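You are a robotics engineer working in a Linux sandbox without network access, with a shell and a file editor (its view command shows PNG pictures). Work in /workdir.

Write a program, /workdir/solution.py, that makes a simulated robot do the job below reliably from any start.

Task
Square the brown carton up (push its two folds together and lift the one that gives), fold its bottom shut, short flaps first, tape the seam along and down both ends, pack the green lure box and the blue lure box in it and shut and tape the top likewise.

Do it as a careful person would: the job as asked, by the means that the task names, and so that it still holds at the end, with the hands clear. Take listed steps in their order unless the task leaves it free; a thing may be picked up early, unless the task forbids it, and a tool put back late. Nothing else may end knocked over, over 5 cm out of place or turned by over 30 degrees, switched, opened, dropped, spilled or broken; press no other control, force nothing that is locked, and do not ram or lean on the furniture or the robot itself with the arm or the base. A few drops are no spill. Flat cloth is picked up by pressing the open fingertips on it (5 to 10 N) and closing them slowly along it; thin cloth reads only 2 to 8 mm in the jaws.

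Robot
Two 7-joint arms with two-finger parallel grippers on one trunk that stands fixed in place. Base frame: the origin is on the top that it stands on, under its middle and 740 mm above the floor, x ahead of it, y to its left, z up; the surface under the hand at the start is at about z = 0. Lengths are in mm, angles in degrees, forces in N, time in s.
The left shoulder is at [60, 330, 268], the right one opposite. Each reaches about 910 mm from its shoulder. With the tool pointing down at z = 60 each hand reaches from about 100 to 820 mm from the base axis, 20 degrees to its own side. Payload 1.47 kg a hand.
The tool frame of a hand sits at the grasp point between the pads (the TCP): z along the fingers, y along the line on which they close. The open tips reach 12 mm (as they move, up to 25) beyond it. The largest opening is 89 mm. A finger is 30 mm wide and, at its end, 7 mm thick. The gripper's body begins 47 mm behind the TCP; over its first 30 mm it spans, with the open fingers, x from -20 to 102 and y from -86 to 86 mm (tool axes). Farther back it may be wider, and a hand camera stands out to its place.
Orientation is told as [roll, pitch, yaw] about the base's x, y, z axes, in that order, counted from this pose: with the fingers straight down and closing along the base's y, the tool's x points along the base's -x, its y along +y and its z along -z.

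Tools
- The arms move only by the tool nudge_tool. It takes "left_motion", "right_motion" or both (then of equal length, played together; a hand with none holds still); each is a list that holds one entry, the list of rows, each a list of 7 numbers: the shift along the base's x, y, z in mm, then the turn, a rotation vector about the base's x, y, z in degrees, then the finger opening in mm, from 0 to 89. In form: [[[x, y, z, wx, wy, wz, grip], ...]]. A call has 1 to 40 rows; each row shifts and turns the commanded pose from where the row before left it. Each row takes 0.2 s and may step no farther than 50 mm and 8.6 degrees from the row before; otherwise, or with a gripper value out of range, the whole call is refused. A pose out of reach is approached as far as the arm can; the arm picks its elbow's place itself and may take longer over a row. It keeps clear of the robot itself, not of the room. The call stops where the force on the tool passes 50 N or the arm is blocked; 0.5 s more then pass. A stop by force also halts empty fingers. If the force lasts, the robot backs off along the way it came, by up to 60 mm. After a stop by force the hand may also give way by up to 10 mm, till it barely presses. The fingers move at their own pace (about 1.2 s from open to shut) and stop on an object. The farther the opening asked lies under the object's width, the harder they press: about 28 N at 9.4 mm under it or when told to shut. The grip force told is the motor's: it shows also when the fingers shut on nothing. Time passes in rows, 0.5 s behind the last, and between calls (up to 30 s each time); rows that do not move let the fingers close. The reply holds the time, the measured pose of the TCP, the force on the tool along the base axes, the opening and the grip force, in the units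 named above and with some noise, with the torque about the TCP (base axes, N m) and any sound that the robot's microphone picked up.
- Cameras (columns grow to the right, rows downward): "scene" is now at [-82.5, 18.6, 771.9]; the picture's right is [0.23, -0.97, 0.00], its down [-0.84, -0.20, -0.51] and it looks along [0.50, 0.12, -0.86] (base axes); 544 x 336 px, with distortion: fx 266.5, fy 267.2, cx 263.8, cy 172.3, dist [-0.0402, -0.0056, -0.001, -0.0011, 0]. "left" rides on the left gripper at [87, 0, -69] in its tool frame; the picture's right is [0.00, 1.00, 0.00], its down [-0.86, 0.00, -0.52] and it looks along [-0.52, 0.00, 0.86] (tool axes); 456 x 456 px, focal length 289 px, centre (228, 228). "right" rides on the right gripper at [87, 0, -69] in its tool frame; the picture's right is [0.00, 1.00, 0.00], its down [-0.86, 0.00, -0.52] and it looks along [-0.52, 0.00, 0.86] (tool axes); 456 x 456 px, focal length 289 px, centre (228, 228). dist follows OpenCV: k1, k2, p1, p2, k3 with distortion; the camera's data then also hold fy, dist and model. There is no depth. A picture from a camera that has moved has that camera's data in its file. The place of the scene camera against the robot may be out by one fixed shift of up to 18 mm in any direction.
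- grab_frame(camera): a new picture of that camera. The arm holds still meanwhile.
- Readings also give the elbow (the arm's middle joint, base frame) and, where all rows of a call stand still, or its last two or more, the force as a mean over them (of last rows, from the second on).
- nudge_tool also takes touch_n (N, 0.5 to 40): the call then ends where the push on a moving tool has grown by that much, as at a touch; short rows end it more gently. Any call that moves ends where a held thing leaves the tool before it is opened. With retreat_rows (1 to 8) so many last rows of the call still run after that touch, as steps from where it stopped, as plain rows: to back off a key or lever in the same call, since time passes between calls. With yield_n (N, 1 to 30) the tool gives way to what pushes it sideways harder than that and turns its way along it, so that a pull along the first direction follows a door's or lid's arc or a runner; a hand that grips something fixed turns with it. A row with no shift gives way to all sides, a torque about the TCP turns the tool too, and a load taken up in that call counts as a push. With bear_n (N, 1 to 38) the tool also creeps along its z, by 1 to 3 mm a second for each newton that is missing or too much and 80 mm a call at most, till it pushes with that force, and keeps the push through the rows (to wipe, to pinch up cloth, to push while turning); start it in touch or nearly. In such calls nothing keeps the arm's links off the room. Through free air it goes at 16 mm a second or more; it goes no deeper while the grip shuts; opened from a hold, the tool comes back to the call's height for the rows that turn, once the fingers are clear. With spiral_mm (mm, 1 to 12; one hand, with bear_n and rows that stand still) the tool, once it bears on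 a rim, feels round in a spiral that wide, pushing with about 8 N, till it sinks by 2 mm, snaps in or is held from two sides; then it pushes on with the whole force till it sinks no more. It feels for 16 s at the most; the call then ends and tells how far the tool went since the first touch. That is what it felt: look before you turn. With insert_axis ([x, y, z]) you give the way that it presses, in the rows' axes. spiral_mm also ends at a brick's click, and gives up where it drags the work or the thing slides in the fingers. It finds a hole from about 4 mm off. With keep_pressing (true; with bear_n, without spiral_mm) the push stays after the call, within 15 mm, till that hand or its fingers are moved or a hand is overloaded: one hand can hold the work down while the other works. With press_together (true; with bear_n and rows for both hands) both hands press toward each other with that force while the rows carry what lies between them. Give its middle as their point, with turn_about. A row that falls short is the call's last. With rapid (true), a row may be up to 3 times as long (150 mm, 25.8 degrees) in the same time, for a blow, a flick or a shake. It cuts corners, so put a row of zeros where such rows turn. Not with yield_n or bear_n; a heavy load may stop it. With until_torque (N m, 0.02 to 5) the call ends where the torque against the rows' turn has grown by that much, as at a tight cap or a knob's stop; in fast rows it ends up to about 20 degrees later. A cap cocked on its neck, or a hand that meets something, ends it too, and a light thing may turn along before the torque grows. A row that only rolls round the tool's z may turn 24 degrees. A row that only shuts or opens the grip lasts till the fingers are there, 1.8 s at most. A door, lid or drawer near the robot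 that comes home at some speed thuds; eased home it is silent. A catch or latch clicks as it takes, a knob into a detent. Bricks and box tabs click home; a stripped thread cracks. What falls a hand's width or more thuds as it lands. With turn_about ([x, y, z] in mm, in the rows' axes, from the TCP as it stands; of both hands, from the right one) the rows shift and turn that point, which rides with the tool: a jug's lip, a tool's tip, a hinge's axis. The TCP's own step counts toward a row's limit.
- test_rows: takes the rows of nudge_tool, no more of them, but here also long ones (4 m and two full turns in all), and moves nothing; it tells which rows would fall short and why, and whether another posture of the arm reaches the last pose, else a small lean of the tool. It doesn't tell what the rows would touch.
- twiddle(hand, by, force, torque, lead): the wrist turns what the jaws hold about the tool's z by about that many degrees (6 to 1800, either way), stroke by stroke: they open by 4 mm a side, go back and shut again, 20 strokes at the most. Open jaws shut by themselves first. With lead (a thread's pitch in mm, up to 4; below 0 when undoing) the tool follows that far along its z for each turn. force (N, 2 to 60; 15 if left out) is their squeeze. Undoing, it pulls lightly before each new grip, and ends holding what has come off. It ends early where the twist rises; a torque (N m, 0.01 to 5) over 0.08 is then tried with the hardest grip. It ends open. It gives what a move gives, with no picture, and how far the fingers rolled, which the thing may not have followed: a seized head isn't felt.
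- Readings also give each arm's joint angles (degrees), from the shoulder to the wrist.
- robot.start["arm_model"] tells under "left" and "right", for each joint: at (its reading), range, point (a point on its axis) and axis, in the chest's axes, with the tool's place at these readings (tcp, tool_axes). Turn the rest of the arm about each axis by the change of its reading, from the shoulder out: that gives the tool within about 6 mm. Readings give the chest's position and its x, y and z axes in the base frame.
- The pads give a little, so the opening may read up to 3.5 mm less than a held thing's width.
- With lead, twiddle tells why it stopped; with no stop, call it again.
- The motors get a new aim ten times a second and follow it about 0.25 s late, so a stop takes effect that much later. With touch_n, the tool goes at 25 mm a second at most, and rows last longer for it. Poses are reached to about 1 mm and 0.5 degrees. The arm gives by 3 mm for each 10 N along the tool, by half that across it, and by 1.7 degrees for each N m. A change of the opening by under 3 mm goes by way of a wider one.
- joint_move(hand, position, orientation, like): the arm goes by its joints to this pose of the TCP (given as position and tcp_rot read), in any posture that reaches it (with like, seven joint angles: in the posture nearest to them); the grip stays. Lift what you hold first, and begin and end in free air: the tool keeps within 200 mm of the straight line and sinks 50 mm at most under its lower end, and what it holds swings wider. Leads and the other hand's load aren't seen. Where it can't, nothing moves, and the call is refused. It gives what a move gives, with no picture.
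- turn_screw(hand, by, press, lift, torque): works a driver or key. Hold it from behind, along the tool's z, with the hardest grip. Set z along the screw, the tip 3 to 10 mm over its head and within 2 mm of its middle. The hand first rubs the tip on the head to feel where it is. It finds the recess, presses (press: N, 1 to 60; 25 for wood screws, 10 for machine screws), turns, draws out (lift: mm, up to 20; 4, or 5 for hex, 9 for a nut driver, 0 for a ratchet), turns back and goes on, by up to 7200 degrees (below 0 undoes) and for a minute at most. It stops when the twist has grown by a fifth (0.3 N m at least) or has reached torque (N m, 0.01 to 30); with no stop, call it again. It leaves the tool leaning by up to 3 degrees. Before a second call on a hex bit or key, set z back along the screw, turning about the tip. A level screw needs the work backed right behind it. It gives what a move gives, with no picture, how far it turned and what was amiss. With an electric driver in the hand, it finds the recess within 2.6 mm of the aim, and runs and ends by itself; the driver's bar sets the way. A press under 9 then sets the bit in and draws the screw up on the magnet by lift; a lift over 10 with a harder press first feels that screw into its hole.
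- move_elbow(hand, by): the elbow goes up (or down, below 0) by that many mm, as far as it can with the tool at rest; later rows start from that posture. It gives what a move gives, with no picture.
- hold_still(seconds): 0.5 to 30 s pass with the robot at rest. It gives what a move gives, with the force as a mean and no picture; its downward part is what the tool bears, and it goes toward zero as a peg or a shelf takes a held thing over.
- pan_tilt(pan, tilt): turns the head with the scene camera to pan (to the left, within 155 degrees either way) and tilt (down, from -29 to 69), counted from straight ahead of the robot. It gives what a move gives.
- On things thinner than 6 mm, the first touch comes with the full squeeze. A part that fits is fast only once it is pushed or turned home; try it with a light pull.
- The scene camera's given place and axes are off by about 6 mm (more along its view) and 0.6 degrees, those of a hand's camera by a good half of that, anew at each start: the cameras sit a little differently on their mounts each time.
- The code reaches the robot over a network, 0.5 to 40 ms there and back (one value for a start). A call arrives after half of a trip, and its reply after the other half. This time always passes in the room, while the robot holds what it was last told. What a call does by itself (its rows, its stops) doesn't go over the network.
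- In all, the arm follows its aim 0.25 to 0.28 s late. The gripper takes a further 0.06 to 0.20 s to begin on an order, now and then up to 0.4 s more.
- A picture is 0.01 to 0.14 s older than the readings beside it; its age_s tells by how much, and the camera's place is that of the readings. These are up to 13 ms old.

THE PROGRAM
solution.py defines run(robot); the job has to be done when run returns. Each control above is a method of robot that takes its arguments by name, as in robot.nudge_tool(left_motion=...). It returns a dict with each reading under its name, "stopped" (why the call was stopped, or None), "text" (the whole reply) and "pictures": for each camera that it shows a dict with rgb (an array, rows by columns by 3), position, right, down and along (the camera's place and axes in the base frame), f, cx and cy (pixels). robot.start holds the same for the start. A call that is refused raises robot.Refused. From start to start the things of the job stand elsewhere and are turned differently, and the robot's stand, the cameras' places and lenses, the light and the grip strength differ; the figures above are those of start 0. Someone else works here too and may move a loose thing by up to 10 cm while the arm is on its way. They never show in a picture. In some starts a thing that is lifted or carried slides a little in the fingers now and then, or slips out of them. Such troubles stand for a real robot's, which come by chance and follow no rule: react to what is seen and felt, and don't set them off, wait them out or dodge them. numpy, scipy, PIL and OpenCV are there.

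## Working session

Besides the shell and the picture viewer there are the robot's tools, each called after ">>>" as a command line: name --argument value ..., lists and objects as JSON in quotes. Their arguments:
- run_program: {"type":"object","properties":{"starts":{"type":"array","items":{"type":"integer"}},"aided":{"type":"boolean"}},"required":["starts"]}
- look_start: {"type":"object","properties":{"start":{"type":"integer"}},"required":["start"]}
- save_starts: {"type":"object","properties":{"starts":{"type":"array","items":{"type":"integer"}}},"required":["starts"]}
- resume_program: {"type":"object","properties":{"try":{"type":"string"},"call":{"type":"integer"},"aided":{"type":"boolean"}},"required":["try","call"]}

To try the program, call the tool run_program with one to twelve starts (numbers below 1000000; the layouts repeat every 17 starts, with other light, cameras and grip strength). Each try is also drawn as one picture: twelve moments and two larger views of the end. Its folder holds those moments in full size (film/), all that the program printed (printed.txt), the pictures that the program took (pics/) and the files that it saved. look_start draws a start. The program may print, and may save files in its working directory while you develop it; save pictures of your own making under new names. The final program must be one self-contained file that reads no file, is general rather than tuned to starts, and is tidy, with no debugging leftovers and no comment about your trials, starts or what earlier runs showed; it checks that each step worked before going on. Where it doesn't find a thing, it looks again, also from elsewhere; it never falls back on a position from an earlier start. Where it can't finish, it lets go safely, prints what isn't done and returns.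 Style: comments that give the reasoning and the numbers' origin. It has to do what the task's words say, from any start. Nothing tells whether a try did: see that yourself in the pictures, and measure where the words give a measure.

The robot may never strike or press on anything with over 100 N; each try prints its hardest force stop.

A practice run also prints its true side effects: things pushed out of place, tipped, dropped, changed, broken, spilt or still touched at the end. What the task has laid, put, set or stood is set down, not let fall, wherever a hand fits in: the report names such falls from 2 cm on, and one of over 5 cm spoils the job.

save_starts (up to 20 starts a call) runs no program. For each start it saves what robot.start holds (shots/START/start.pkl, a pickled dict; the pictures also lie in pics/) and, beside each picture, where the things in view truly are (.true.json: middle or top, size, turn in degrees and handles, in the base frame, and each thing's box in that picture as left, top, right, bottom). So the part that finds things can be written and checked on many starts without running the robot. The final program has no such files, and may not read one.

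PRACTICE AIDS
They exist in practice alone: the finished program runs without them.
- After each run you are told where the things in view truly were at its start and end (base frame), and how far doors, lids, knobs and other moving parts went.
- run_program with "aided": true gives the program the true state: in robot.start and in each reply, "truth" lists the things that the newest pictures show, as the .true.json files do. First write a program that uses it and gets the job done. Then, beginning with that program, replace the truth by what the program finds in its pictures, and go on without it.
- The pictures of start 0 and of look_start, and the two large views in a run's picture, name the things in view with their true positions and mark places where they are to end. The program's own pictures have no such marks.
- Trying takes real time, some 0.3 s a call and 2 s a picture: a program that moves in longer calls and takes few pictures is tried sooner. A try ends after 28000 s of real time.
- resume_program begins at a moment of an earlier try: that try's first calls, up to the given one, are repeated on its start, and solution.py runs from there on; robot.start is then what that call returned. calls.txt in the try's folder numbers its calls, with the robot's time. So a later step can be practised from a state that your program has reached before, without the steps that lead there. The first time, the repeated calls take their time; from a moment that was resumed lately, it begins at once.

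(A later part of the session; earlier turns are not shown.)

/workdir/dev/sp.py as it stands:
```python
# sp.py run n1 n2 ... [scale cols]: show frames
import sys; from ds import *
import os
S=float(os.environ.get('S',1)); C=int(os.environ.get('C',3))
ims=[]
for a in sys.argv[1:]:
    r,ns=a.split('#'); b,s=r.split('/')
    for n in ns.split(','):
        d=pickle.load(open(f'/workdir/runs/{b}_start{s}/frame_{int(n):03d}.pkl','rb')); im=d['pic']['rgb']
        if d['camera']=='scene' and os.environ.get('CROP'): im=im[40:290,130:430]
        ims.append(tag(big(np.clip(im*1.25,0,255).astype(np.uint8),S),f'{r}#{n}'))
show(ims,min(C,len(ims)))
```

>>> run_program --starts '[33,34,35,36,37,38,39,40,41,42,43,44]' --aided true

```text
start 33: the program ran to its end; ended at 839 s after 455 calls; force stops 0; side effects: none; picture: runs/073_start33/film.png
truly, at the start (base frame, mm): green lure box middle [129.0, 113.0, 16.0], turned -36.0 degrees; brown carton inside top [117.0, -91.0, 79.0], turned -107.0 degrees; blue lure box middle [299.0, 316.0, 16.0], turned -98.0 degrees; carton leaflet middle [556.0, -166.0, 133.0], turned -92.0 degrees; red sock middle [437.0, 363.0, 22.0]; brown carton left top flap middle [237.0, -92.0, 8.0], turned to 0.0 degrees (shut 90.0, open 0.0); brown carton front top flap middle [230.0, -126.0, 2.0], turned to 0.0 degrees (shut 90.0, open 0.0); yellow wiping cloth middle [581.0, 176.0, 22.0]; brown carton left wall middle [163.0, -69.0, 8.0], turned to 2.0 degrees (shut 90.0, open 0.0); blue wiping cloth middle [624.0, 318.0, 21.0]; washing basket middle [622.0, 264.0, 25.0], turned -90.0 degrees; brown carton back top flap middle [186.0, -270.0, 11.0], turned to 0.0 degrees (shut 90.0, open 0.0); brown carton left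 bottom flap middle [89.0, -46.0, 8.0], turned to 0.0 degrees (shut 90.0, open 0.0)
truly, at the end (base frame, mm): brown carton middle [380.0, -30.0, 45.0], turned -89.0 degrees; red tape gun middle [193.0, -508.0, 29.0], turned 11.0 degrees; red sock middle [437.0, 363.0, 22.0]; red sock middle [420.0, -670.0, 24.0]; teal t-shirt middle [626.0, -580.0, 39.0]; shirt basket middle [622.0, -576.0, 35.0], turned -90.0 degrees
truly, parts that move: brown carton left top flap turns from 90 (shut) to 0 (open) degrees: 0 at the start, 0 to 95.6 on the way, 89.7 at the end; brown carton front top flap turns from 90 (shut) to 0 (open) degrees: 0 at the start, -2.2 to 90.3 on the way, 90 at the end; brown carton left wall turns from 90 (shut) to 0 (open) degrees: 2 at the start, 2 to 130.8 on the way, 89.7 at the end; brown carton back top flap turns from 90 (shut) to 0 (open) degrees: 0 at the start, 0 to 90.3 on the way, 90 at the end; brown carton left bottom flap turns from 90 (shut) to 0 (open) degrees: 0 at the start, -6 to 148.5 on the way, 89.7 at the end; brown carton right top flap turns from 90 (shut) to 0 (open) degrees: -0 at the start, -0 to 93.2 on the way, 89.7 at the end; brown carton front bottom flap turns from 90 (shut) to 0 (open) degrees: 0 at the start, 0 to 90.3 on the way, 90 at the end; brown carton back bottom flap turns from 90 (shut) to 0 (open) degrees: 0 at the start, -1.3 to 90.3 on the way, 90 at the end
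Could not slide the carton into place and set the head camera: stopped in row 1 (left hand): the held thing left the tool; the commanded pose is now the measured one.
The carton is packed and taped.

start 34: the program ran to its end; ended at 858 s after 461 calls; force stops 0; side effects: none; picture: runs/073_start34/film.png
truly, at the start (base frame, mm): green lure box middle [296.0, 145.0, 16.0], turned 12.0 degrees; brown carton inside top [203.0, -73.0, 79.0], turned -3.0 degrees; blue lure box middle [223.0, 287.0, 16.0], turned 149.0 degrees; red sock middle [437.0, 363.0, 22.0]; carton leaflet middle [585.0, -163.0, 133.0], turned -86.0 degrees; yellow wiping cloth middle [581.0, 176.0, 22.0]; blue wiping cloth middle [624.0, 318.0, 21.0]; washing basket middle [622.0, 264.0, 25.0], turned -90.0 degrees; brown carton right bottom flap middle [385.0, -123.0, 4.0], turned to -0.0 degrees (shut 90.0, open 0.0); brown carton back bottom flap middle [350.0, -125.0, 11.0], turned to 0.0 degrees (shut 90.0, open 0.0); brown carton back top flap middle [358.0, 38.0, 11.0], turned to 0.0 degrees (shut 90.0, open 0.0); brown carton right top flap middle [393.0, 32.0, 4.0], turned to -0.0 degrees (shut 90.0, open 0.0); red tape gun middle [189.0, -512.0, 29.0], turned 12.0 degrees; teal t-shirt middle [626.0, -580.0, 39.0]; brown carton back wall middle [354.0, -43.0, 11.0], turned to 178.0 degrees (shut 90.0, open 0.0); shirt basket middle [622.0, -576.0, 35.0], turned -90.0 degrees
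truly, at the end (base frame, mm): brown carton middle [377.0, -32.0, 45.0], turned -89.0 degrees; red tape gun middle [194.0, -521.0, 29.0], turned 11.0 degrees; red sock middle [437.0, 363.0, 22.0]; red sock middle [420.0, -670.0, 24.0]; teal t-shirt middle [626.0, -580.0, 39.0]; shirt basket middle [622.0, -576.0, 35.0], turned -90.0 degrees
truly, parts that move: brown carton right bottom flap turns from 90 (shut) to 0 (open) degrees: -0 at the start, -0.6 to 148.9 on the way, 89.7 at the end; brown carton back bottom flap turns from 90 (shut) to 0 (open) degrees: 0 at the start, -1.3 to 90.3 on the way, 90 at the end; brown carton back top flap turns from 90 (shut) to 0 (open) degrees: 0 at the start, -0.4 to 90.3 on the way, 90 at the end; brown carton right top flap turns from 90 (shut) to 0 (open) degrees: -0 at the start, -0.1 to 92.8 on the way, 89.7 at the end; brown carton back wall turns from 90 (shut) to 0 (open) degrees: 178 at the start, 48.6 to 178 on the way, 90.8 at the end; brown carton front bottom flap turns from 90 (shut) to 0 (open) degrees: 0 at the start, 0 to 90.3 on the way, 90 at the end; brown carton left bottom flap turns from 90 (shut) to 0 (open) degrees: 0 at the start, -5.8 to 145.2 on the way, 89.7 at the end; brown carton front top flap turns from 90 (shut) to 0 (open) degrees: 0 at the start, -3 to 90.3 on the way, 90 at the end
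The carton is packed and taped.

start 35: the program ran to its end; ended at 934 s after 508 calls; force stops 0; side effects: none; picture: runs/073_start35/film.png
truly, at the start (base frame, mm): green lure box middle [79.0, 181.0, 16.0], turned 120.0 degrees; brown carton inside top [190.0, -74.0, 79.0], turned -63.0 degrees; blue lure box middle [270.0, 210.0, 16.0], turned -160.0 degrees; carton leaflet middle [569.0, -143.0, 133.0], turned -90.0 degrees; red sock middle [437.0, 363.0, 22.0]; brown carton right top flap middle [377.0, -186.0, 4.0], turned to -0.0 degrees (shut 90.0, open 0.0); teal t-shirt middle [626.0, -580.0, 39.0]; shirt basket middle [622.0, -576.0, 35.0], turned -90.0 degrees; brown carton back top flap middle [364.0, -153.0, 11.0], turned to 0.0 degrees (shut 90.0, open 0.0); yellow wiping cloth middle [581.0, 176.0, 22.0]; brown carton back wall middle [292.0, -190.0, 11.0], turned to 178.0 degrees (shut 90.0, open 0.0); blue wiping cloth middle [624.0, 318.0, 21.0]; washing basket middle [622.0, 264.0, 25.0], turned -90.0 degrees; brown carton left top flap middle [276.0, 10.0, 8.0], turned to 0.0 degrees (shut 90.0, open 0.0); brown carton back bottom flap middle [220.0, -227.0, 11.0], turned to 0.0 degrees (shut 90.0, open 0.0); red tape gun middle [214.0, -524.0, 29.0], turned 13.0 degrees
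truly, at the end (base frame, mm): brown carton middle [379.0, -31.0, 45.0], turned -90.0 degrees; red tape gun middle [217.0, -522.0, 29.0], turned 11.0 degrees; red sock middle [437.0, 363.0, 22.0]; red sock middle [420.0, -670.0, 24.0]; teal t-shirt middle [626.0, -580.0, 39.0]; shirt basket middle [622.0, -576.0, 35.0], turned -90.0 degrees
truly, parts that move: brown carton right top flap turns from 90 (shut) to 0 (open) degrees: -0 at the start, -0 to 93.6 on the way, 89.7 at the end; brown carton back top flap turns from 90 (shut) to 0 (open) degrees: 0 at the start, 0 to 90.3 on the way, 90 at the end; brown carton back wall turns from 90 (shut) to 0 (open) degrees: 178 at the start, 48.9 to 178 on the way, 90.4 at the end; brown carton left top flap turns from 90 (shut) to 0 (open) degrees: 0 at the start, 0 to 96.3 on the way, 89.7 at the end; brown carton back bottom flap turns from 90 (shut) to 0 (open) degrees: 0 at the start, -1.2 to 90.3 on the way, 90 at the end; brown carton right bottom flap turns from 90 (shut) to 0 (open) degrees: -0 at the start, -1.2 to 147.4 on the way, 89.7 at the end; brown carton right wall turns from 90 (shut) to 0 (open) degrees: 2 at the start, 2 to 131.1 on the way, 89.6 at the end; brown carton left wall turns from 90 (shut) to 0 (open) degrees: 2 at the start, 2 to 131.1 on the way, 89.6 at the end
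Could not pack the green lure box: the fingers landed on something beside the green lure box.
The carton is packed and taped.

start 36: the program ran to its end; ended at 863 s after 468 calls; force stops 0; side effects: none; picture: runs/073_start36/film.png
truly, at the start (base frame, mm): green lure box middle [273.0, 93.0, 16.0], turned -157.0 degrees; brown carton inside top [87.0, -77.0, 79.0], turned -90.0 degrees; blue lure box middle [276.0, 251.0, 16.0], turned -31.0 degrees; carton leaflet middle [620.0, -151.0, 133.0], turned -90.0 degrees; red sock middle [437.0, 363.0, 22.0]; brown carton back top flap middle [206.0, -227.0, 11.0], turned to 0.0 degrees (shut 90.0, open 0.0); brown carton front top flap middle [206.0, -77.0, 2.0], turned to 0.0 degrees (shut 90.0, open 0.0); brown carton left top flap middle [202.0, -42.0, 8.0], turned to 0.0 degrees (shut 90.0, open 0.0); yellow wiping cloth middle [581.0, 176.0, 22.0]; blue wiping cloth middle [624.0, 318.0, 21.0]; washing basket middle [622.0, 264.0, 25.0], turned -90.0 degrees; brown carton back wall middle [124.0, -227.0, 11.0], turned to 178.0 degrees (shut 90.0, open 0.0); brown carton left wall middle [124.0, -42.0, 8.0], turned to 2.0 degrees (shut 90.0, open 0.0)
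truly, at the end (base frame, mm): brown carton middle [371.0, -29.0, 45.0], turned -90.0 degrees; red tape gun middle [180.0, -494.0, 29.0], turned 10.0 degrees; red sock middle [437.0, 363.0, 22.0]; red sock middle [420.0, -670.0, 24.0]; teal t-shirt middle [626.0, -580.0, 39.0]; shirt basket middle [622.0, -576.0, 35.0], turned -90.0 degrees
truly, parts that move: brown carton back top flap turns from 90 (shut) to 0 (open) degrees: 0 at the start, -0.4 to 90.3 on the way, 90 at the end; brown carton front top flap turns from 90 (shut) to 0 (open) degrees: 0 at the start, -2.3 to 90.3 on the way, 90 at the end; brown carton left top flap turns from 90 (shut) to 0 (open) degrees: 0 at the start, 0 to 95.4 on the way, 89.7 at the end; brown carton back wall turns from 90 (shut) to 0 (open) degrees: 178 at the start, 47.6 to 178 on the way, 90.4 at the end; brown carton left wall turns from 90 (shut) to 0 (open) degrees: 2 at the start, 2 to 132.4 on the way, 89.6 at the end; brown carton right top flap turns from 90 (shut) to 0 (open) degrees: -0 at the start, -0 to 92.8 on the way, 89.7 at the end; brown carton left bottom flap turns from 90 (shut) to 0 (open) degrees: 0 at the start, -6.1 to 146.8 on the way, 89.7 at the end; brown carton front bottom flap turns from 90 (shut) to 0 (open) degrees: 0 at the start, 0 to 90.3 on the way, 90 at the end
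The carton is packed and taped.

start 37: the program ran to its end; ended at 80 s after 69 calls; force stops 0; side effects: none; picture: runs/073_start37/film.png
truly, at the start (base frame, mm): green lure box middle [201.0, 44.0, 16.0], turned -157.0 degrees; brown carton inside top [87.0, -140.0, 79.0], turned -102.0 degrees; blue lure box middle [188.0, 212.0, 16.0], turned 109.0 degrees; yellow wiping cloth middle [581.0, 126.0, 22.0]; washing basket middle [622.0, 214.0, 25.0], turned -90.0 degrees; blue wiping cloth middle [623.0, 269.0, 21.0]; carton leaflet middle [550.0, -220.0, 133.0], turned -93.0 degrees; red sock middle [437.0, 313.0, 22.0]; brown carton back top flap middle [172.0, -312.0, 11.0], turned to 0.0 degrees (shut 90.0, open 0.0); brown carton front top flap middle [203.0, -165.0, 2.0], turned to 0.0 degrees (shut 90.0, open 0.0); brown carton left top flap middle [206.0, -130.0, 8.0], turned to 0.0 degrees (shut 90.0, open 0.0); red tape gun middle [239.0, -555.0, 29.0], turned 17.0 degrees; brown carton back wall middle [92.0, -295.0, 11.0], turned to 178.0 degrees (shut 90.0, open 0.0); brown carton left wall middle [130.0, -114.0, 8.0], turned to 2.0 degrees (shut 90.0, open 0.0)
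truly, at the end (base frame, mm): green lure box middle [71.0, 120.0, 16.0], turned 180.0 degrees; brown carton inside top [87.0, -140.0, 79.0], turned -102.0 degrees; blue lure box middle [235.0, 241.0, 16.0], turned 90.0 degrees; red tape gun middle [239.0, -555.0, 29.0], turned 17.0 degrees; red sock middle [437.0, 313.0, 22.0]; red sock middle [421.0, -720.0, 24.0]; brown carton back top flap middle [172.0, -312.0, 11.0], turned to 0.0 degrees (shut 90.0, open 0.0); carton leaflet middle [550.0, -220.0, 133.0], turned -93.0 degrees; teal t-shirt middle [626.0, -629.0, 39.0]
truly, parts that move: brown carton back top flap turns from 90 (shut) to 0 (open) degrees: 0 at the start, 0 to 0 on the way, 0 at the end; brown carton front top flap turns from 90 (shut) to 0 (open) degrees: 0 at the start, 0 to 0 on the way, 0 at the end; brown carton left top flap turns from 90 (shut) to 0 (open) degrees: 0 at the start, 0 to 0 on the way, 0 at the end; brown carton back wall turns from 90 (shut) to 0 (open) degrees: 178 at the start, 178 to 178 on the way, 178 at the end; brown carton left wall turns from 90 (shut) to 0 (open) degrees: 2 at the start, 2 to 2 on the way, 2 at the end; brown carton left bottom flap turns from 90 (shut) to 0 (open) degrees: 0 at the start, 0 to 0 on the way, 0 at the end; brown carton front bottom flap turns from 90 (shut) to 0 (open) degrees: 0 at the start, 0 to 0 on the way, 0 at the end; brown carton back bottom flap turns from 90 (shut) to 0 (open) degrees: 0 at the start, 0 to 0 on the way, 0 at the end
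Could not slide the carton into place and set the head camera: the left hand cannot reach [ 112. -166.  135.].
Could not slide the carton into place and set the head camera: the left hand cannot reach [ 112. -166.  135.].
Could not slide the carton into place and set the head camera: the left hand cannot reach [ 112. -166.  135.].
Could not slide the carton into place and set the head camera: the left hand cannot reach [ 112. -165.  135.].
Could not slide the carton into place and set the head camera: the left hand cannot reach [ 113. -166.  135.].
Not done: slide the carton into place and set the head camera; square the carton up; stand it bottom up; set it square; fold the bottom; tape the bottom; turn the carton over; pack the green lure box; pack the blue lure box; fold the top; tape the top; put the tape gun back

start 38: the program ran to its end; ended at 490 s after 357 calls; force stops 0; side effects: none; picture: runs/073_start38/film.png
truly, at the start (base frame, mm): green lure box middle [215.0, 125.0, 16.0], turned -12.0 degrees; brown carton inside top [177.0, -76.0, 79.0], turned -80.0 degrees; blue lure box middle [106.0, 224.0, 16.0], turned 7.0 degrees; red sock middle [437.0, 363.0, 22.0]; yellow wiping cloth middle [581.0, 176.0, 22.0]; carton leaflet middle [551.0, -158.0, 133.0], turned -83.0 degrees; washing basket middle [622.0, 264.0, 25.0], turned -90.0 degrees; blue wiping cloth middle [623.0, 319.0, 21.0]; brown carton left top flap middle [284.0, -22.0, 8.0], turned to 0.0 degrees (shut 90.0, open 0.0); brown carton front top flap middle [294.0, -56.0, 2.0], turned to 0.0 degrees (shut 90.0, open 0.0); brown carton back top flap middle [319.0, -203.0, 11.0], turned to 0.0 degrees (shut 90.0, open 0.0); brown carton left wall middle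 [208.0, -35.0, 8.0], turned to 2.0 degrees (shut 90.0, open 0.0); brown carton back wall middle [239.0, -217.0, 11.0], turned to 178.0 degrees (shut 90.0, open 0.0); brown carton left bottom flap middle [131.0, -48.0, 8.0], turned to 0.0 degrees (shut 90.0, open 0.0); brown carton front bottom flap middle [133.0, -83.0, 2.0], turned to 0.0 degrees (shut 90.0, open 0.0); brown carton back bottom flap middle [159.0, -231.0, 11.0], turned to 0.0 degrees (shut 90.0, open 0.0)
truly, at the end (base frame, mm): brown carton middle [214.0, -69.0, 2.0], turned -80.0 degrees; green lure box middle [71.0, 105.0, 16.0], turned 0.0 degrees; brown carton inside top [177.0, -76.0, 79.0], turned -80.0 degrees; blue lure box middle [106.0, 224.0, 16.0], turned 7.0 degrees; red tape gun middle [222.0, -504.0, 29.0], turned 16.0 degrees; red sock middle [437.0, 363.0, 22.0]; red sock middle [421.0, -670.0, 24.0]; brown carton right top flap middle [321.0, -239.0, 4.0], turned to -0.0 degrees (shut 90.0, open 0.0); brown carton right wall middle [245.0, -252.0, 4.0], turned to 2.0 degrees (shut 90.0, open 0.0); teal t-shirt middle [626.0, -579.0, 39.0]; brown carton back top flap middle [319.0, -203.0, 11.0], turned to 0.0 degrees (shut 90.0, open 0.0); brown carton back wall middle [239.0, -217.0, 11.0], turned to 178.0 degrees (shut 90.0, open 0.0); brown carton right bottom flap middle [169.0, -265.0, 4.0], turned to -0.0 degrees (shut 90.0, open 0.0); shirt basket middle [622.0, -576.0, 35.0], turned -90.0 degrees
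truly, parts that move: brown carton left top flap turns from 90 (shut) to 0 (open) degrees: 0 at the start, 0 to 0 on the way, 0 at the end; brown carton front top flap turns from 90 (shut) to 0 (open) degrees: 0 at the start, 0 to 0 on the way, 0 at the end; brown carton back top flap turns from 90 (shut) to 0 (open) degrees: 0 at the start, 0 to 0 on the way, 0 at the end; brown carton left wall turns from 90 (shut) to 0 (open) degrees: 2 at the start, 2 to 2 on the way, 2 at the end; brown carton back wall turns from 90 (shut) to 0 (open) degrees: 178 at the start, 178 to 178 on the way, 178 at the end; brown carton left bottom flap turns from 90 (shut) to 0 (open) degrees: 0 at the start, 0 to 0 on the way, 0 at the end; brown carton front bottom flap turns from 90 (shut) to 0 (open) degrees: 0 at the start, 0 to 0 on the way, 0 at the end; brown carton back bottom flap turns from 90 (shut) to 0 (open) degrees: 0 at the start, 0 to 0 on the way, 0 at the end
Could not slide the carton into place and set the head camera: the lure boxes stay in the way.
Could not slide the carton into place and set the head camera: the lure boxes stay in the way.
Could not slide the carton into place and set the head camera: the lure boxes stay in the way.
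Could not slide the carton into place and set the head camera: the lure boxes stay in the way.
Could not slide the carton into place and set the head camera: the lure boxes stay in the way.
Not done: slide the carton into place and set the head camera; square the carton up; stand it bottom up; set it square; fold the bottom; tape the bottom; turn the carton over; pack the green lure box; pack the blue lure box; fold the top; tape the top; put the tape gun back

start 39: the program ran to its end; ended at 830 s after 445 calls; force stops 0; side effects: none; picture: runs/073_start39/film.png
truly, at the start (base frame, mm): green lure box middle [280.0, 98.0, 16.0], turned 86.0 degrees; brown carton inside top [87.0, -77.0, 79.0], turned -90.0 degrees; blue lure box middle [240.0, 286.0, 16.0], turned -128.0 degrees; carton leaflet middle [620.0, -151.0, 133.0], turned -90.0 degrees; red sock middle [437.0, 363.0, 22.0]; yellow wiping cloth middle [581.0, 176.0, 22.0]; washing basket middle [622.0, 264.0, 25.0], turned -90.0 degrees; blue wiping cloth middle [623.0, 319.0, 21.0]; brown carton front top flap middle [206.0, -77.0, 2.0], turned to 0.0 degrees (shut 90.0, open 0.0); brown carton left top flap middle [202.0, -42.0, 8.0], turned to 0.0 degrees (shut 90.0, open 0.0); brown carton back top flap middle [206.0, -227.0, 11.0], turned to 0.0 degrees (shut 90.0, open 0.0); brown carton left wall middle [125.0, -42.0, 8.0], turned to 2.0 degrees (shut 90.0, open 0.0); brown carton back wall middle [125.0, -227.0, 11.0], turned to 178.0 degrees (shut 90.0, open 0.0)
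truly, at the end (base frame, mm): brown carton middle [375.0, -26.0, 45.0], turned -89.0 degrees; red sock middle [437.0, 363.0, 22.0]; red tape gun middle [174.0, -487.0, 29.0], turned 10.0 degrees; red sock middle [421.0, -670.0, 24.0]; teal t-shirt middle [626.0, -579.0, 39.0]; shirt basket middle [622.0, -576.0, 35.0], turned -90.0 degrees
truly, parts that move: brown carton front top flap turns from 90 (shut) to 0 (open) degrees: 0 at the start, -1.5 to 90.3 on the way, 90 at the end; brown carton left top flap turns from 90 (shut) to 0 (open) degrees: 0 at the start, 0 to 95.7 on the way, 89.7 at the end; brown carton back top flap turns from 90 (shut) to 0 (open) degrees: 0 at the start, -0.2 to 90.3 on the way, 90 at the end; brown carton left wall turns from 90 (shut) to 0 (open) degrees: 2 at the start, 2 to 131.3 on the way, 89.4 at the end; brown carton back wall turns from 90 (shut) to 0 (open) degrees: 178 at the start, 48.7 to 178 on the way, 90.6 at the end; brown carton right top flap turns from 90 (shut) to 0 (open) degrees: -0 at the start, -0 to 93.6 on the way, 89.7 at the end; brown carton left bottom flap turns from 90 (shut) to 0 (open) degrees: 0 at the start, -5.9 to 148.7 on the way, 89.7 at the end; brown carton front bottom flap turns from 90 (shut) to 0 (open) degrees: 0 at the start, 0 to 90.3 on the way, 90 at the end
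Could not tape the top: the right hand cannot reach [  87. -464.  108.].
The carton is packed and taped.

start 40: the program ran to its end; ended at 740 s after 413 calls; force stops 2, the hardest at 50 N; side effects: zander box is still touched; picture: runs/073_start40/film.png
truly, at the start (base frame, mm): green lure box middle [229.0, 78.0, 16.0], turned -177.0 degrees; brown carton inside top [194.0, -87.0, 79.0], turned -88.0 degrees; blue lure box middle [218.0, 293.0, 16.0], turned -147.0 degrees; carton leaflet middle [576.0, -157.0, 133.0], turned -81.0 degrees; red sock middle [437.0, 363.0, 22.0]; brown carton front top flap middle [312.0, -82.0, 2.0], turned to 0.0 degrees (shut 90.0, open 0.0); brown carton left top flap middle [307.0, -47.0, 8.0], turned to 0.0 degrees (shut 90.0, open 0.0); brown carton back top flap middle [318.0, -232.0, 11.0], turned to 0.0 degrees (shut 90.0, open 0.0); yellow wiping cloth middle [581.0, 176.0, 22.0]; brown carton left wall middle [229.0, -51.0, 8.0], turned to 2.0 degrees (shut 90.0, open 0.0); brown carton back wall middle [237.0, -236.0, 11.0], turned to 178.0 degrees (shut 90.0, open 0.0); blue wiping cloth middle [624.0, 318.0, 21.0]; washing basket middle [622.0, 264.0, 25.0], turned -90.0 degrees; brown carton left bottom flap middle [152.0, -54.0, 8.0], turned to 0.0 degrees (shut 90.0, open 0.0); brown carton front bottom flap middle [149.0, -89.0, 2.0], turned to 0.0 degrees (shut 90.0, open 0.0); brown carton back bottom flap middle [156.0, -239.0, 11.0], turned to 0.0 degrees (shut 90.0, open 0.0)
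truly, at the end (base frame, mm): brown carton middle [270.0, -32.0, 2.0], turned -91.0 degrees; green lure box middle [138.0, 116.0, 21.0], turned -112.0 degrees; brown carton inside top [233.0, -31.0, 79.0], turned -91.0 degrees; blue lure box middle [218.0, 293.0, 16.0], turned -147.0 degrees; brown carton left bottom flap middle [233.0, 42.0, 79.0], turned to 89.8 degrees (shut 90.0, open 0.0); brown carton left wall middle [273.0, 80.0, 79.0], turned to 89.8 degrees (shut 90.0, open 0.0); brown carton front bottom flap middle [227.0, -31.0, 40.0], turned to 90.1 degrees (shut 90.0, open 0.0); brown carton back bottom flap middle [227.0, -31.0, 117.0], turned to 89.7 degrees (shut 90.0, open 0.0); brown carton left top flap middle [350.0, 78.0, 79.0], turned to 0.4 degrees (shut 90.0, open 0.0); brown carton back wall middle [270.0, -32.0, 155.0], turned to 90.2 degrees (shut 90.0, open 0.0); brown carton back top flap middle [352.0, -34.0, 154.0], turned to 1.6 degrees (shut 90.0, open 0.0); brown carton right wall middle [268.0, -144.0, 79.0], turned to 89.8 degrees (shut 90.0, open 0.0); red tape gun middle [266.0, -509.0, 29.0], turned 13.0 degrees; brown carton right top flap middle [345.0, -145.0, 79.0], turned to 1.2 degrees (shut 90.0, open 0.0); red sock middle [420.0, -670.0, 24.0]; red sock middle [437.0, 363.0, 22.0]
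truly, parts that move: brown carton front top flap turns from 90 (shut) to 0 (open) degrees: 0 at the start, -2.2 to 1.7 on the way, 1.2 at the end; brown carton left top flap turns from 90 (shut) to 0 (open) degrees: 0 at the start, 0 to 0.4 on the way, 0.4 at the end; brown carton back top flap turns from 90 (shut) to 0 (open) degrees: 0 at the start, 0 to 3.5 on the way, 1.6 at the end; brown carton left wall turns from 90 (shut) to 0 (open) degrees: 2 at the start, 2 to 130.7 on the way, 89.8 at the end; brown carton back wall turns from 90 (shut) to 0 (open) degrees: 178 at the start, 49.3 to 178 on the way, 90.2 at the end; brown carton left bottom flap turns from 90 (shut) to 0 (open) degrees: 0 at the start, -6.1 to 145.7 on the way, 89.8 at the end; brown carton front bottom flap turns from 90 (shut) to 0 (open) degrees: 0 at the start, 0 to 90.3 on the way, 90.1 at the end; brown carton back bottom flap turns from 90 (shut) to 0 (open) degrees: 0 at the start, -0.9 to 90.3 on the way, 89.7 at the end
Could not turn the carton over: the hands find no hold on the carton.
Could not pack the green lure box: stopped in row 6 (right hand): the force on the tool passed its limit at 50 N (the readings are from after the stop); the commanded pose is now the measured one.
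Could not get the hands clear: the lure box found no ground.
Could not get the hands clear: the lure box found no ground.
Could not get the hands clear: the lure box found no ground.
Could not pack the green lure box: the left hand cannot reach [261. -35. 396.].
Could not get the hands clear: the lure box found no ground.
Could not get the hands clear: the lure box found no ground.
Could not get the hands clear: the lure box found no ground.
Could not pack the green lure box: the left hand cannot reach [261. -35. 396.].
Could not get the hands clear: the lure box found no ground.
Could not get the hands clear: the lure box found no ground.
Could not get the hands clear: the lure box has landed on something.
Could not pack the green lure box: what the right hand held has slipped out.
Could not pack the green lure box: stopped in row 6 (left hand): the force on the tool passed its limit at 50 N (the readings are from after the stop); the commanded pose is now the measured one.
Could not get the hands clear: the lure box found no ground.
Could not get the hands clear: the lure box found no ground.
Could not get the hands clear: the lure box found no ground.
Not done: pack the green lure box; pack the blue lure box; fold the top; tape the top; put the tape gun back

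start 41: the program ran to its end; ended at 823 s after 432 calls; force stops 0; side effects: none; picture: runs/073_start41/film.png
truly, at the start (base frame, mm): green lure box middle [192.0, 120.0, 16.0], turned 162.0 degrees; brown carton inside top [113.0, -149.0, 79.0], turned -72.0 degrees; blue lure box middle [249.0, 267.0, 16.0], turned 92.0 degrees; carton leaflet middle [596.0, -173.0, 133.0], turned -96.0 degrees; brown carton back top flap middle [272.0, -254.0, 11.0], turned to 0.0 degrees (shut 90.0, open 0.0); brown carton front top flap middle [225.0, -112.0, 2.0], turned to 0.0 degrees (shut 90.0, open 0.0); brown carton left top flap middle [210.0, -80.0, 8.0], turned to 0.0 degrees (shut 90.0, open 0.0); brown carton back wall middle [195.0, -280.0, 11.0], turned to 178.0 degrees (shut 90.0, open 0.0); yellow wiping cloth middle [581.0, 176.0, 22.0]; red sock middle [437.0, 363.0, 22.0]; brown carton left wall middle [137.0, -104.0, 8.0], turned to 2.0 degrees (shut 90.0, open 0.0); red tape gun middle [275.0, -505.0, 29.0], turned 17.0 degrees; brown carton back bottom flap middle [118.0, -305.0, 11.0], turned to 0.0 degrees (shut 90.0, open 0.0); washing basket middle [622.0, 264.0, 25.0], turned -90.0 degrees
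truly, at the end (base frame, mm): brown carton middle [383.0, -30.0, 45.0], turned -89.0 degrees; red tape gun middle [283.0, -507.0, 29.0], turned 16.0 degrees; red sock middle [437.0, 363.0, 22.0]; red sock middle [421.0, -670.0, 24.0]; teal t-shirt middle [626.0, -579.0, 39.0]; shirt basket middle [622.0, -576.0, 35.0], turned -90.0 degrees
truly, parts that move: brown carton back top flap turns from 90 (shut) to 0 (open) degrees: 0 at the start, -0.1 to 90.3 on the way, 90 at the end; brown carton front top flap turns from 90 (shut) to 0 (open) degrees: 0 at the start, -1.5 to 90.3 on the way, 90 at the end; brown carton left top flap turns from 90 (shut) to 0 (open) degrees: 0 at the start, 0 to 95 on the way, 89.7 at the end; brown carton back wall turns from 90 (shut) to 0 (open) degrees: 178 at the start, 48.4 to 178 on the way, 90.3 at the end; brown carton left wall turns from 90 (shut) to 0 (open) degrees: 2 at the start, 2 to 131.6 on the way, 89.7 at the end; brown carton back bottom flap turns from 90 (shut) to 0 (open) degrees: 0 at the start, -1.3 to 90.3 on the way, 90 at the end; brown carton right top flap turns from 90 (shut) to 0 (open) degrees: -0 at the start, -0 to 92.8 on the way, 89.7 at the end; brown carton right wall turns from 90 (shut) to 0 (open) degrees: 2 at the start, 2 to 131.6 on the way, 89.7 at the end
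The carton is packed and taped.

start 42: the program ran to its end; ended at 858 s after 462 calls; force stops 0; side effects: none; picture: runs/073_start42/film.png
truly, at the start (base frame, mm): green lure box middle [312.0, 116.0, 16.0], turned -176.0 degrees; brown carton inside top [133.0, -132.0, 79.0], turned -69.0 degrees; blue lure box middle [295.0, 238.0, 16.0], turned -19.0 degrees; brown carton back top flap middle [297.0, -230.0, 11.0], turned to 0.0 degrees (shut 90.0, open 0.0); red sock middle [437.0, 363.0, 22.0]; yellow wiping cloth middle [581.0, 176.0, 22.0]; carton leaflet middle [617.0, -185.0, 133.0], turned -91.0 degrees; brown carton front top flap middle [244.0, -90.0, 2.0], turned to 0.0 degrees (shut 90.0, open 0.0); brown carton left top flap middle [228.0, -58.0, 8.0], turned to 0.0 degrees (shut 90.0, open 0.0); brown carton back wall middle [220.0, -259.0, 11.0], turned to 178.0 degrees (shut 90.0, open 0.0); washing basket middle [622.0, 264.0, 25.0], turned -90.0 degrees; brown carton left wall middle [155.0, -86.0, 8.0], turned to 2.0 degrees (shut 90.0, open 0.0); blue wiping cloth middle [623.0, 319.0, 21.0]; brown carton back bottom flap middle [144.0, -288.0, 11.0], turned to 0.0 degrees (shut 90.0, open 0.0); brown carton front bottom flap middle [91.0, -147.0, 2.0], turned to 0.0 degrees (shut 90.0, open 0.0); brown carton left bottom flap middle [83.0, -113.0, 8.0], turned to 0.0 degrees (shut 90.0, open 0.0)
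truly, at the end (base frame, mm): brown carton middle [379.0, -30.0, 45.0], turned -89.0 degrees; red sock middle [437.0, 363.0, 22.0]; red tape gun middle [175.0, -491.0, 29.0], turned -10.0 degrees; red sock middle [421.0, -670.0, 24.0]; teal t-shirt middle [626.0, -579.0, 39.0]; shirt basket middle [622.0, -576.0, 35.0], turned -90.0 degrees
truly, parts that move: brown carton back top flap turns from 90 (shut) to 0 (open) degrees: 0 at the start, 0 to 90.3 on the way, 90 at the end; brown carton front top flap turns from 90 (shut) to 0 (open) degrees: 0 at the start, -1.4 to 90.3 on the way, 90 at the end; brown carton left top flap turns from 90 (shut) to 0 (open) degrees: 0 at the start, 0 to 94.9 on the way, 89.7 at the end; brown carton back wall turns from 90 (shut) to 0 (open) degrees: 178 at the start, 48.7 to 178 on the way, 89.6 at the end; brown carton left wall turns from 90 (shut) to 0 (open) degrees: 2 at the start, 2 to 131.3 on the way, 90.4 at the end; brown carton back bottom flap turns from 90 (shut) to 0 (open) degrees: 0 at the start, -1.3 to 90.3 on the way, 90 at the end; brown carton front bottom flap turns from 90 (shut) to 0 (open) degrees: 0 at the start, 0 to 90.3 on the way, 90 at the end; brown carton left bottom flap turns from 90 (shut) to 0 (open) degrees: 0 at the start, -6 to 147.1 on the way, 89.7 at the end
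The carton is packed and taped.

start 43: the program ran to its end; ended at 829 s after 456 calls; force stops 0; side effects: none; picture: runs/073_start43/film.png
truly, at the start (base frame, mm): green lure box middle [262.0, 151.0, 16.0], turned 1.0 degrees; brown carton inside top [112.0, -154.0, 79.0], turned -100.0 degrees; blue lure box middle [255.0, 330.0, 16.0], turned -124.0 degrees; carton leaflet middle [574.0, -167.0, 133.0], turned -93.0 degrees; brown carton left top flap middle [231.0, -140.0, 8.0], turned to 0.0 degrees (shut 90.0, open 0.0); brown carton front top flap middle [228.0, -175.0, 2.0], turned to 0.0 degrees (shut 90.0, open 0.0); yellow wiping cloth middle [581.0, 176.0, 22.0]; red sock middle [437.0, 363.0, 22.0]; brown carton left wall middle [154.0, -126.0, 8.0], turned to 2.0 degrees (shut 90.0, open 0.0); brown carton back top flap middle [202.0, -323.0, 11.0], turned to 0.0 degrees (shut 90.0, open 0.0); washing basket middle [622.0, 264.0, 25.0], turned -90.0 degrees; blue wiping cloth middle [623.0, 319.0, 21.0]; brown carton left bottom flap middle [78.0, -112.0, 8.0], turned to 0.0 degrees (shut 90.0, open 0.0); brown carton back wall middle [122.0, -308.0, 11.0], turned to 178.0 degrees (shut 90.0, open 0.0); brown carton front bottom flap middle [68.0, -146.0, 2.0], turned to 0.0 degrees (shut 90.0, open 0.0)
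truly, at the end (base frame, mm): brown carton middle [375.0, -29.0, 45.0], turned -89.0 degrees; red tape gun middle [195.0, -523.0, 29.0], turned -4.0 degrees; red sock middle [437.0, 363.0, 22.0]; red sock middle [421.0, -670.0, 24.0]; teal t-shirt middle [626.0, -579.0, 39.0]; shirt basket middle [622.0, -576.0, 35.0], turned -90.0 degrees
truly, parts that move: brown carton left top flap turns from 90 (shut) to 0 (open) degrees: 0 at the start, 0 to 95.6 on the way, 89.7 at the end; brown carton front top flap turns from 90 (shut) to 0 (open) degrees: 0 at the start, -1.7 to 90.3 on the way, 90 at the end; brown carton left wall turns from 90 (shut) to 0 (open) degrees: 2 at the start, 2 to 131.9 on the way, 89.7 at the end; brown carton back top flap turns from 90 (shut) to 0 (open) degrees: 0 at the start, 0 to 90.3 on the way, 90 at the end; brown carton left bottom flap turns from 90 (shut) to 0 (open) degrees: 0 at the start, -6.1 to 147.1 on the way, 89.7 at the end; brown carton back wall turns from 90 (shut) to 0 (open) degrees: 178 at the start, 48.1 to 178 on the way, 90.3 at the end; brown carton front bottom flap turns from 90 (shut) to 0 (open) degrees: 0 at the start, 0 to 90.3 on the way, 90 at the end; brown carton back bottom flap turns from 90 (shut) to 0 (open) degrees: 0 at the start, -1.3 to 90.3 on the way, 90 at the end
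Could not pack the blue lure box: stopped in row 3 (left hand): the held thing left the tool; the commanded pose is now the measured one.
The carton is packed and taped.

start 44: the program ran to its end; ended at 879 s after 480 calls; force stops 0; side effects: none; picture: runs/073_start44/film.png
truly, at the start (base frame, mm): green lure box middle [239.0, 184.0, 16.0], turned 12.0 degrees; brown carton inside top [93.0, -15.0, 79.0], turned -86.0 degrees; blue lure box middle [215.0, 334.0, 16.0], turned 152.0 degrees; carton leaflet middle [584.0, -113.0, 133.0], turned -91.0 degrees; teal t-shirt middle [626.0, -530.0, 39.0]; shirt basket middle [622.0, -526.0, 35.0], turned -90.0 degrees; red sock middle [420.0, -620.0, 24.0]; red tape gun middle [187.0, -471.0, 29.0], turned 7.0 degrees; brown carton back top flap middle [221.0, -156.0, 11.0], turned to 0.0 degrees (shut 90.0, open 0.0)
truly, at the end (base frame, mm): brown carton middle [380.0, -29.0, 45.0], turned -89.0 degrees; red sock middle [437.0, 413.0, 22.0]; red tape gun middle [187.0, -472.0, 29.0], turned 7.0 degrees; red sock middle [420.0, -620.0, 24.0]; teal t-shirt middle [626.0, -530.0, 39.0]; shirt basket middle [622.0, -526.0, 35.0], turned -90.0 degrees
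truly, parts that move: brown carton back top flap turns from 90 (shut) to 0 (open) degrees: 0 at the start, 0 to 90.3 on the way, 90 at the end; brown carton front top flap turns from 90 (shut) to 0 (open) degrees: 0 at the start, -2.3 to 90.3 on the way, 90 at the end; brown carton left top flap turns from 90 (shut) to 0 (open) degrees: 0 at the start, 0 to 95.6 on the way, 89.7 at the end; brown carton back wall turns from 90 (shut) to 0 (open) degrees: 178 at the start, 47.7 to 178 on the way, 90 at the end; brown carton left wall turns from 90 (shut) to 0 (open) degrees: 2 at the start, 2 to 132.3 on the way, 90 at the end; brown carton back bottom flap turns from 90 (shut) to 0 (open) degrees: 0 at the start, -1.3 to 90.3 on the way, 90 at the end; brown carton front bottom flap turns from 90 (shut) to 0 (open) degrees: 0 at the start, 0 to 90.3 on the way, 90 at the end; brown carton left bottom flap turns from 90 (shut) to 0 (open) degrees: 0 at the start, -6 to 145.4 on the way, 89.7 at the end
The carton is packed and taped.
```

```bash
cd /workdir/dev; ./sm 073
```

```text
073_start33: 
    [1 #20] stopped in row 1 (left hand): the held thing left the tool; the comman
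073_start34: 
073_start35: 
    [8 #312] the fingers landed on something beside the green lure box ["('turn the
073_start36: 
073_start37: 
    [1 #46] the left hand cannot reach [ 112. -166.  135.] ['fold, across = self.p (again) (again)
    [1 #61] the left hand cannot reach [ 112. -165.  135.] ['fold, across = self.p
    [1 #66] the left hand cannot reach [ 113. -166.  135.] ['fold, across = self.p
073_start38: 
    [1 #72] the lure boxes stay in the way ['fold, across = self.place_flat()', 's (again) (again) (again) (again)
073_start39: 
    [11 #340] the right hand cannot reach [  87. -464.  108.] ["('tape the top', lam
073_start40: 
    [7 #282] the hands find no hold on the carton ['self.carry_carton(carton, True)
    [8 #333] stopped in row 6 (right hand): the force on the tool passed its limit 
    [8 #347] the left hand cannot reach [261. -35. 396.] ["('turn the carton over', (again)
    [8 #376] what the right hand held has slipped out ["('turn the carton over', se
    [8 #396] stopped in row 6 (left hand): the force on the tool passed its limit a
073_start41: 
073_start42: 
073_start43: 
    [9 #288] stopped in row 3 (left hand): the held thing left the tool; the comman
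073_start44: 
```

```bash
cd /workdir/dev; ALL=1 W=170 ./lg 073/38 8 45 | grep -E '>|touch|bear' | cut -c1-110; echo; ./lg 073/40 255 300 | grep -v joint; ./lg 073/39 336 350
```

```text
 > find_lying (0.92 [202.7 18.5 0. ] y99.3 1.75)
 > find_lure green (0.91 [218. 102. 16.] y170.0)
 > find_lure blue (0.71 [110.6 197.5 16. ] y8.0)
 > parking_place green ([ 70. 105. 16.] y0.0)
 > find_lure green (0.91 [219.2 101.6 16. ] y170.0)
 > plan_lure green (25.50 left y170.0 14 ([100.8 105. 37.4] ..))
 > lure_below left ([212.4 127.6 16. ] y168.0)
#16 22s L [242 121 38] F[0. 0.4 1.5] w80.1 {'touch_n': 6} 
#21 30s L [101 105 38] F[-0.5 0.1 0. ] w49.2 g24 {'touch_n': 3} STOP row 12 (left hand): the force on the tool
 > find_lure green (0.75 [77.3 85.1 16. ] y-1.0)
 > find_lure blue (0.72 [109.8 203.2 16. ] y5.0)
 > parking_place green ([ 70. 105. 16.] y0.0)
 > find_lure green (0.75 [79.2 84.9 16. ] y-1.0)
 > plan_lure green (22.17 left y179.0 26 ([127.2 105. 38.6] ..))
 > lure_below left ([ 67.5 105.1 16. ] y-1.0)
#32 45s L [125 104 39] F[-0.2 0.4 -0.5] w80.2 {'touch_n': 6} 
#37 53s L [128 104 39] F[0.4 0.6 1.1] w48.8 g24 {'touch_n': 3} STOP row 12 (left hand): the force on the tool 
 > find_lure green (0.75 [80.2 85.2 16. ] y-2.0)
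 > find_lure blue (0.72 [109.5 203.2 16. ] y5.0)
 > parking_place green ([ 70. 105. 16.] y0.0)
 > find_lure green (0.75 [80.4 85.1 16. ] y-2.0)
 > plan_lure green (22.14 left y178.0 26 ([127.2 105. 38.6] ..))

#255 489s pic scene brown@[226,-33,119]y-90t90 lbf:90.0 rbf:90.0 
 > find_standing (0.96 [303.8 -34.9] y90.0 skew0.1 (90, 90, 90))
#256 489s pic scene brown@[226,-33,119]y-90t90 lbf:90.0 rbf:90.0 
 > taped 111111111111111111111
#257 492s L [301 446 330] F[-0.4 0.2 -0.3] w59.9 R [ 344 -478 344] F[0.7 0.1 0.4] w59.6 
#260 499s L [309 108 138] F[-0.8 -0.1 0.9] w59.9 R [ 309 -180 138] F[ 0.7 0. -1.1] w59.6 
#261 500s L [309 105 137] F[-0.6 -0.6 -0.2] w59.9 R [ 309 -176 139] F[-0.4 0. 0.2] w59.6 
#262 501s L [310 104 137] F[-0.5 3. 0.5] w59.9 R [ 310 -174 138] F[ 0.6 -2.5 -0.4] w60.0 
#263 502s L [311 104 137] F[-0.1 6.2 -0.1] w59.9 R [ 311 -173 138] F[ 0. -6.1 0.1] w60.0 
#264 503s L [311 104 137] F[-0.6 10.4 0.2] w60.5 R [ 311 -173 138] F[-0.5 -9.9 -0.2] w60.3 
#265 505s L [312 104 137] F[ 1.1 13.3 0.7] w60.8 R [ 312 -173 139] F[ 0.7 -13.1 -1. ] w60.8 
#266 507s L [328 103 168] F[-1.5 10.9 -0.6] w60.0 R [ 328 -174 169] F[ 0.5 -11.5 -0.9] w60.8 
#267 508s L [327 102 168] F[-0.8 12.8 -0.2] w60.4 R [ 328 -174 168] F[ 0.7 -13.7 0.2] w60.8 
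#268 510s L [345 101 173] F[-1. 10.4 -1.4] w61.3 R [ 345 -171 174] F[ 0.4 -10.1 -0.1] w60.8 
#269 511s L [344 100 174] F[-0.1 12.7 -0.5] w61.4 R [ 346 -171 174] F[ -0.5 -12.2 -0.6] w61.0 
#270 513s L [356 101 184] F[-0.8 1.4 -0.5] w60.2 R [ 356 -171 185] F[-0.1 -1.8 0.3] w59.6 STOP row 7 (left hand): the held thing left the tool; the co
#271 514s L [356 97 183] F[-1.1 5.3 -1. ] w61.2 R [ 354 -167 184] F[ 0.2 -5.2 -0.8] w61.3 
#272 515s L [355 94 184] F[-0.1 4.1 -0.6] w61.2 R [ 354 -163 184] F[ 0.8 -2.8 -0.5] w61.7 
#273 517s L [355 92 183] F[ 0.7 4.1 -0.9] w61.2 R [ 355 -161 184] F[ 0.4 -4.5 0.2] w62.0 
#274 518s L [354 91 183] F[-1.3 5.4 -0.4] w61.2 R [ 356 -160 184] F[-0.3 -5.9 0.3] w62.0 
#275 520s L [354 92 183] F[-0.4 6.1 0.3] w61.2 R [ 356 -159 184] F[-0.6 -6.7 0. ] w62.0 
#276 521s L [354 89 183] F[-0.6 5.2 0.1] w61.2 R [ 355 -157 184] F[ 0.2 -5.6 -0.2] w61.4 
#277 522s L [354 88 184] F[ 0.2 7.3 -0.7] w61.2 R [ 355 -156 184] F[-0.5 -8.1 0.5] w62.3 
#278 523s L [354 87 184] F[0.1 8.4 0.7] w61.7 R [ 355 -155 184] F[ 0.8 -8.1 -1. ] w63.1 
#279 524s L [355 85 184] F[ 0.4 8.9 -0.7] w62.1 R [ 355 -154 185] F[-0.8 -7.8 0.2] w63.1 
#280 526s L [356 84 184] F[0.2 4.3 0.5] w60.5 R [ 355 -153 184] F[-0.4 -2.6 0.3] w63.2 STOP row 3 (right hand): the held thing left the tool; the comm
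#281 527s L [355 81 185] F[0.1 4.8 0.2] w61.5 R [ 353 -150 184] F[-0.3 -3.6 0.3] w64.0 
#282 529s L [355 78 184] F[ 0.1 3.6 -0.1] w66.9 R [ 354 -148 184] F[ 0.3 -3.8 -0.2] w60.7 
TROUBLE the hands find no hold on the carton ['self.carry_carton(carton, True)', 'keep_squeeze(leg[-1])']
#283 529s pic scene bbf:89.9 brown@[341,-45,50]y-88t5 bw:90.2 fbf:90.2 lbf:89.9 rbf:89.9
#284 530s L [355 89 184] F[ 1.4 4.7 -0.1] w61.2 STOP row 3 (left hand): the held thing left the tool; the commanded p 
#285 531s L [355 91 279] F[0. 3.2 0.5] w60.7 
#286 533s R [ 355 -161 278] F[ 0.6 -0.3 0. ] w59.7 thud 
===== 7 turn the carton over call 288
#289 539s pic scene brown@[312,39,2]y-91t0 bw:90.2 lbf:89.9 
 > find_lure green (0.83 [112.7 113.8 16. ] y59.0)
#290 539s pic scene brown@[312,39,2]y-91t0 bw:90.2 lbf:89.9 
 > find_lure blue (0.86 [211.9 292.7 16. ] y34.0)
#291 539s pic scene brown@[312,39,2]y-91t0 bw:90.2 lbf:89.9 
 > find_standing (0.95 [344.4 36.6] y90.1 skew0.6 (90, 90, 90))
#292 539s pic scene brown@[312,39,2]y-91t0 bw:90.2 lbf:89.9 
 > taped 000000000000000000000
#293 539s pic scene brown@[312,39,2]y-91t0 bw:90.2 lbf:89.9 
 > find_standing (0.94 [343.6 36.4] y90.1 skew0.7 (0, 0, 0))
#294 539s pic scene brown@[312,39,2]y-91t0 bw:90.2 lbf:89.9 
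 > taped 000000000000000000000
===== 8 pack the green lure box call 294
#295 539s pic scene brown@[312,39,2]y-91t0 bw:90.2 lbf:89.9 
 > find_standing (0.94 [343.5 36.3] y90.0 skew0.7 (0, 0, 0))
#296 539s pic scene brown@[312,39,2]y-91t0 bw:90.2 lbf:89.9 
 > find_lure green (0.86 [113.1 112.8 16. ] y59.0)
#297 539s pic scene brown@[312,39,2]y-91t0 bw:90.2 lbf:89.9 
 > find_lure blue (0.91 [215.8 291.1 16. ] y33.0)
#298 543s L [301 445 330] F[0.2 0.8 1. ] w59.3 R [ 344 -478 344] F[-0.2 0.6 0. ] w59.7 
#336 658s joint R [ 212 -250 326] F[ 0.6 0. -0.1] w0.0 g22 q[ 46 -89 8 159 -14 88 45] 
#337 658s pic right bbf:90.1 brown@[377,-30,45]y-89t90 btf:39.7 bw:90.6 fbf:90.1 ftf:50.9 lbf:89.8 ltf:87.4 rtf:86.6
 > find_gun (0.86 [ 176.4 -487.5 0. ] y10.3)
#338 661s joint R [ 345 -477 344] F[-0.2 0.5 0.1] w0.0 g22 q[ 15 -38 -30 126 -17 87 -7] 
#339 661s pic right brown@[377,-30,45]y-89t90 
 > find_gun (0.91 [ 171.2 -470. 0. ] y-15.8)
#340 664s R [ 344 -478 344] F[ 0.1 0.3 -0.4] w59.5 
TROUBLE the right hand cannot reach [ 87. -464. 108.]
#341 664s pic scene brown@[377,-30,45]y-89t90 
===== 11 tape the top call 341
#342 664s pic scene brown@[377,-30,45]y-89t90 
 > find_standing (0.91 [297.9 -29.7] y91.0 skew-0.5 (87, 45, 45))
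#343 664s pic scene brown@[377,-30,45]y-89t90 
 > taped 000000000000000000000
#344 664s pic right brown@[377,-30,45]y-89t90 
 > find_gun (0.85 [ 174.9 -486.7 0. ] y9.8)
#345 664s pic right brown@[377,-30,45]y-89t90 
 > find_gun (0.85 [ 174.9 -486.7 0. ] y9.9)
#346 666s R [ 344 -478 344] F[-0.6 0.8 0.4] w59.5 
#347 670s joint R [ 171 -540 209] F[-0.1 0.6 0.1] w59.5 q[-36 -53 -20 158 -18 72 -60] 
#348 672s joint R [ 96 -517 108] F[0.2 0. 0.6] w59.5 q[ -96 -25 -24 167 27 68 -143] 
#349 672s pic right brown@[377,-30,45]y-89t90 
 > find_gun (0.96 [ 177.2 -486.6 0. ] y10.0)
#350 673s R [ 98 -519 63] F[ 0.2 -1.1 0.7] w59.5 
```

```bash
cd /workdir/dev; CROP=1 S=1.5 C=3 python3 sp.py "073/40#256,283,291"; cd ../runs; for s in 33 34 35 36 39 40 41 42 43 44; do awk '/^===== 7/{f=1;c++} /^===== 8/{f=0} f&&c==1&&/nudge L.* R /' 073_start$s/log.txt | sed 's/.*nudge L \[ *\([0-9]*\) *\([0-9]*\) *\([0-9]*\)\] F\[ *[-0-9.]* *\([-0-9.]*\) .*/\3:\4/' | tr '\n' ' ' | cut -c1-230; echo; done
```

```text
331:-0.6 137:-0.1 137:-0.2 137:3.4 137:8.3 137:10.5 138:13.3 168:9.8 168:11.4 168:12.2 173:11.1 174:13. 184:11.5 184:12.5 160:12.9 133:13.3 70:15.5 67:14.8 66:15. 64:15.1 61:15.6 60:14. 66:0.3 190:0.2 

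331:0.3 138:-0.2 138:-0.2 137:4.8 137:10.5 138:10.4 138:14.4 167:10.7 167:11.6 173:11. 173:12.8 183:10.1 183:12.3 183:11.6 160:12.2 133:14.6 69:15.7 66:14.9 65:16.7 63:15.5 61:15.3 60:15.3 64:0. 187:0.3 

330:0.5 138:0.1 137:0.5 137:2.3 137:9.4 137:10.8 137:10.3 136:13.3 167:11.1 167:12. 174:10.5 174:12.1 184:11.8 184:12. 161:12.4 133:13. 71:13.1 68:13.8 67:14.5 64:15. 62:15.1 61:16.2 60:14. 65:0.8 187:0.3 

330:0.2 138:0.1 138:-0.1 138:3.1 138:9.3 138:10.8 138:13.7 167:11.5 174:9. 173:10.3 174:12.2 184:12.3 164:1.4 161:11.3 161:9.4 161:12.3 132:4.7 132:8.4 133:11.9 73:8.7 73:9.6 73:11.8 73:13.2 71:13.4 71:-0.4 200:0.2 

331:0.6 138:0.2 138:0.4 138:3.1 138:9. 138:12.1 167:11.1 167:11.8 172:8.8 173:12.6 183:11.2 182:12.6 160:12.3 133:12.7 70:14.1 68:13. 66:14.2 64:13.9 62:12. 60:14.3 59:15.1 63:0.7 187:-0.2 

330:0.2 138:-0.1 137:-0.6 137:3. 137:6.2 137:10.4 137:13.3 168:10.9 168:12.8 173:10.4 174:12.7 184:1.4 183:5.3 184:4.1 183:4.1 183:5.4 183:6.1 183:5.2 184:7.3 184:8.4 184:8.9 184:4.3 185:4.8 184:3.6 

331:0.4 138:0.1 138:0. 138:2.2 138:8.2 138:11.4 138:13.5 168:12.2 174:10.3 174:11.4 173:11.9 185:10.1 184:12. 160:13.8 132:14.1 70:13.6 68:15.8 66:14.1 64:14.1 62:15. 60:14.4 60:16. 64:0.2 188:0.8 

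330:-0.7 137:0.2 137:0.6 137:2.5 137:7.5 137:10. 137:14.2 166:11. 166:11.1 173:10.4 173:13. 183:10.4 183:12.4 159:12.5 132:12.9 69:15.5 67:16. 65:13.9 62:15.6 60:15.4 60:15.6 64:0.5 190:-0.4 

330:0.4 137:0.5 138:0.3 138:3.6 138:8.1 138:13.1 168:11.2 168:11.9 174:9.5 173:10.6 174:12.3 184:11.8 160:11.7 132:12.4 70:14.1 69:16. 67:14.9 64:12.8 62:14.4 61:15.4 59:16.5 62:0.1 188:-0.3 

330:-0.6 138:0.3 138:-0.5 138:4.2 138:8.9 138:9.3 138:12.2 169:11.6 174:10.7 174:11.6 185:11.6 184:11.2 184:11.3 161:11.5 161:12.8 132:13.2 71:18.6 70:15.3 69:14.8 66:14.2 64:12.9 62:14.6 60:13.4 59:16.2 64:0.8 189:0.1 
```

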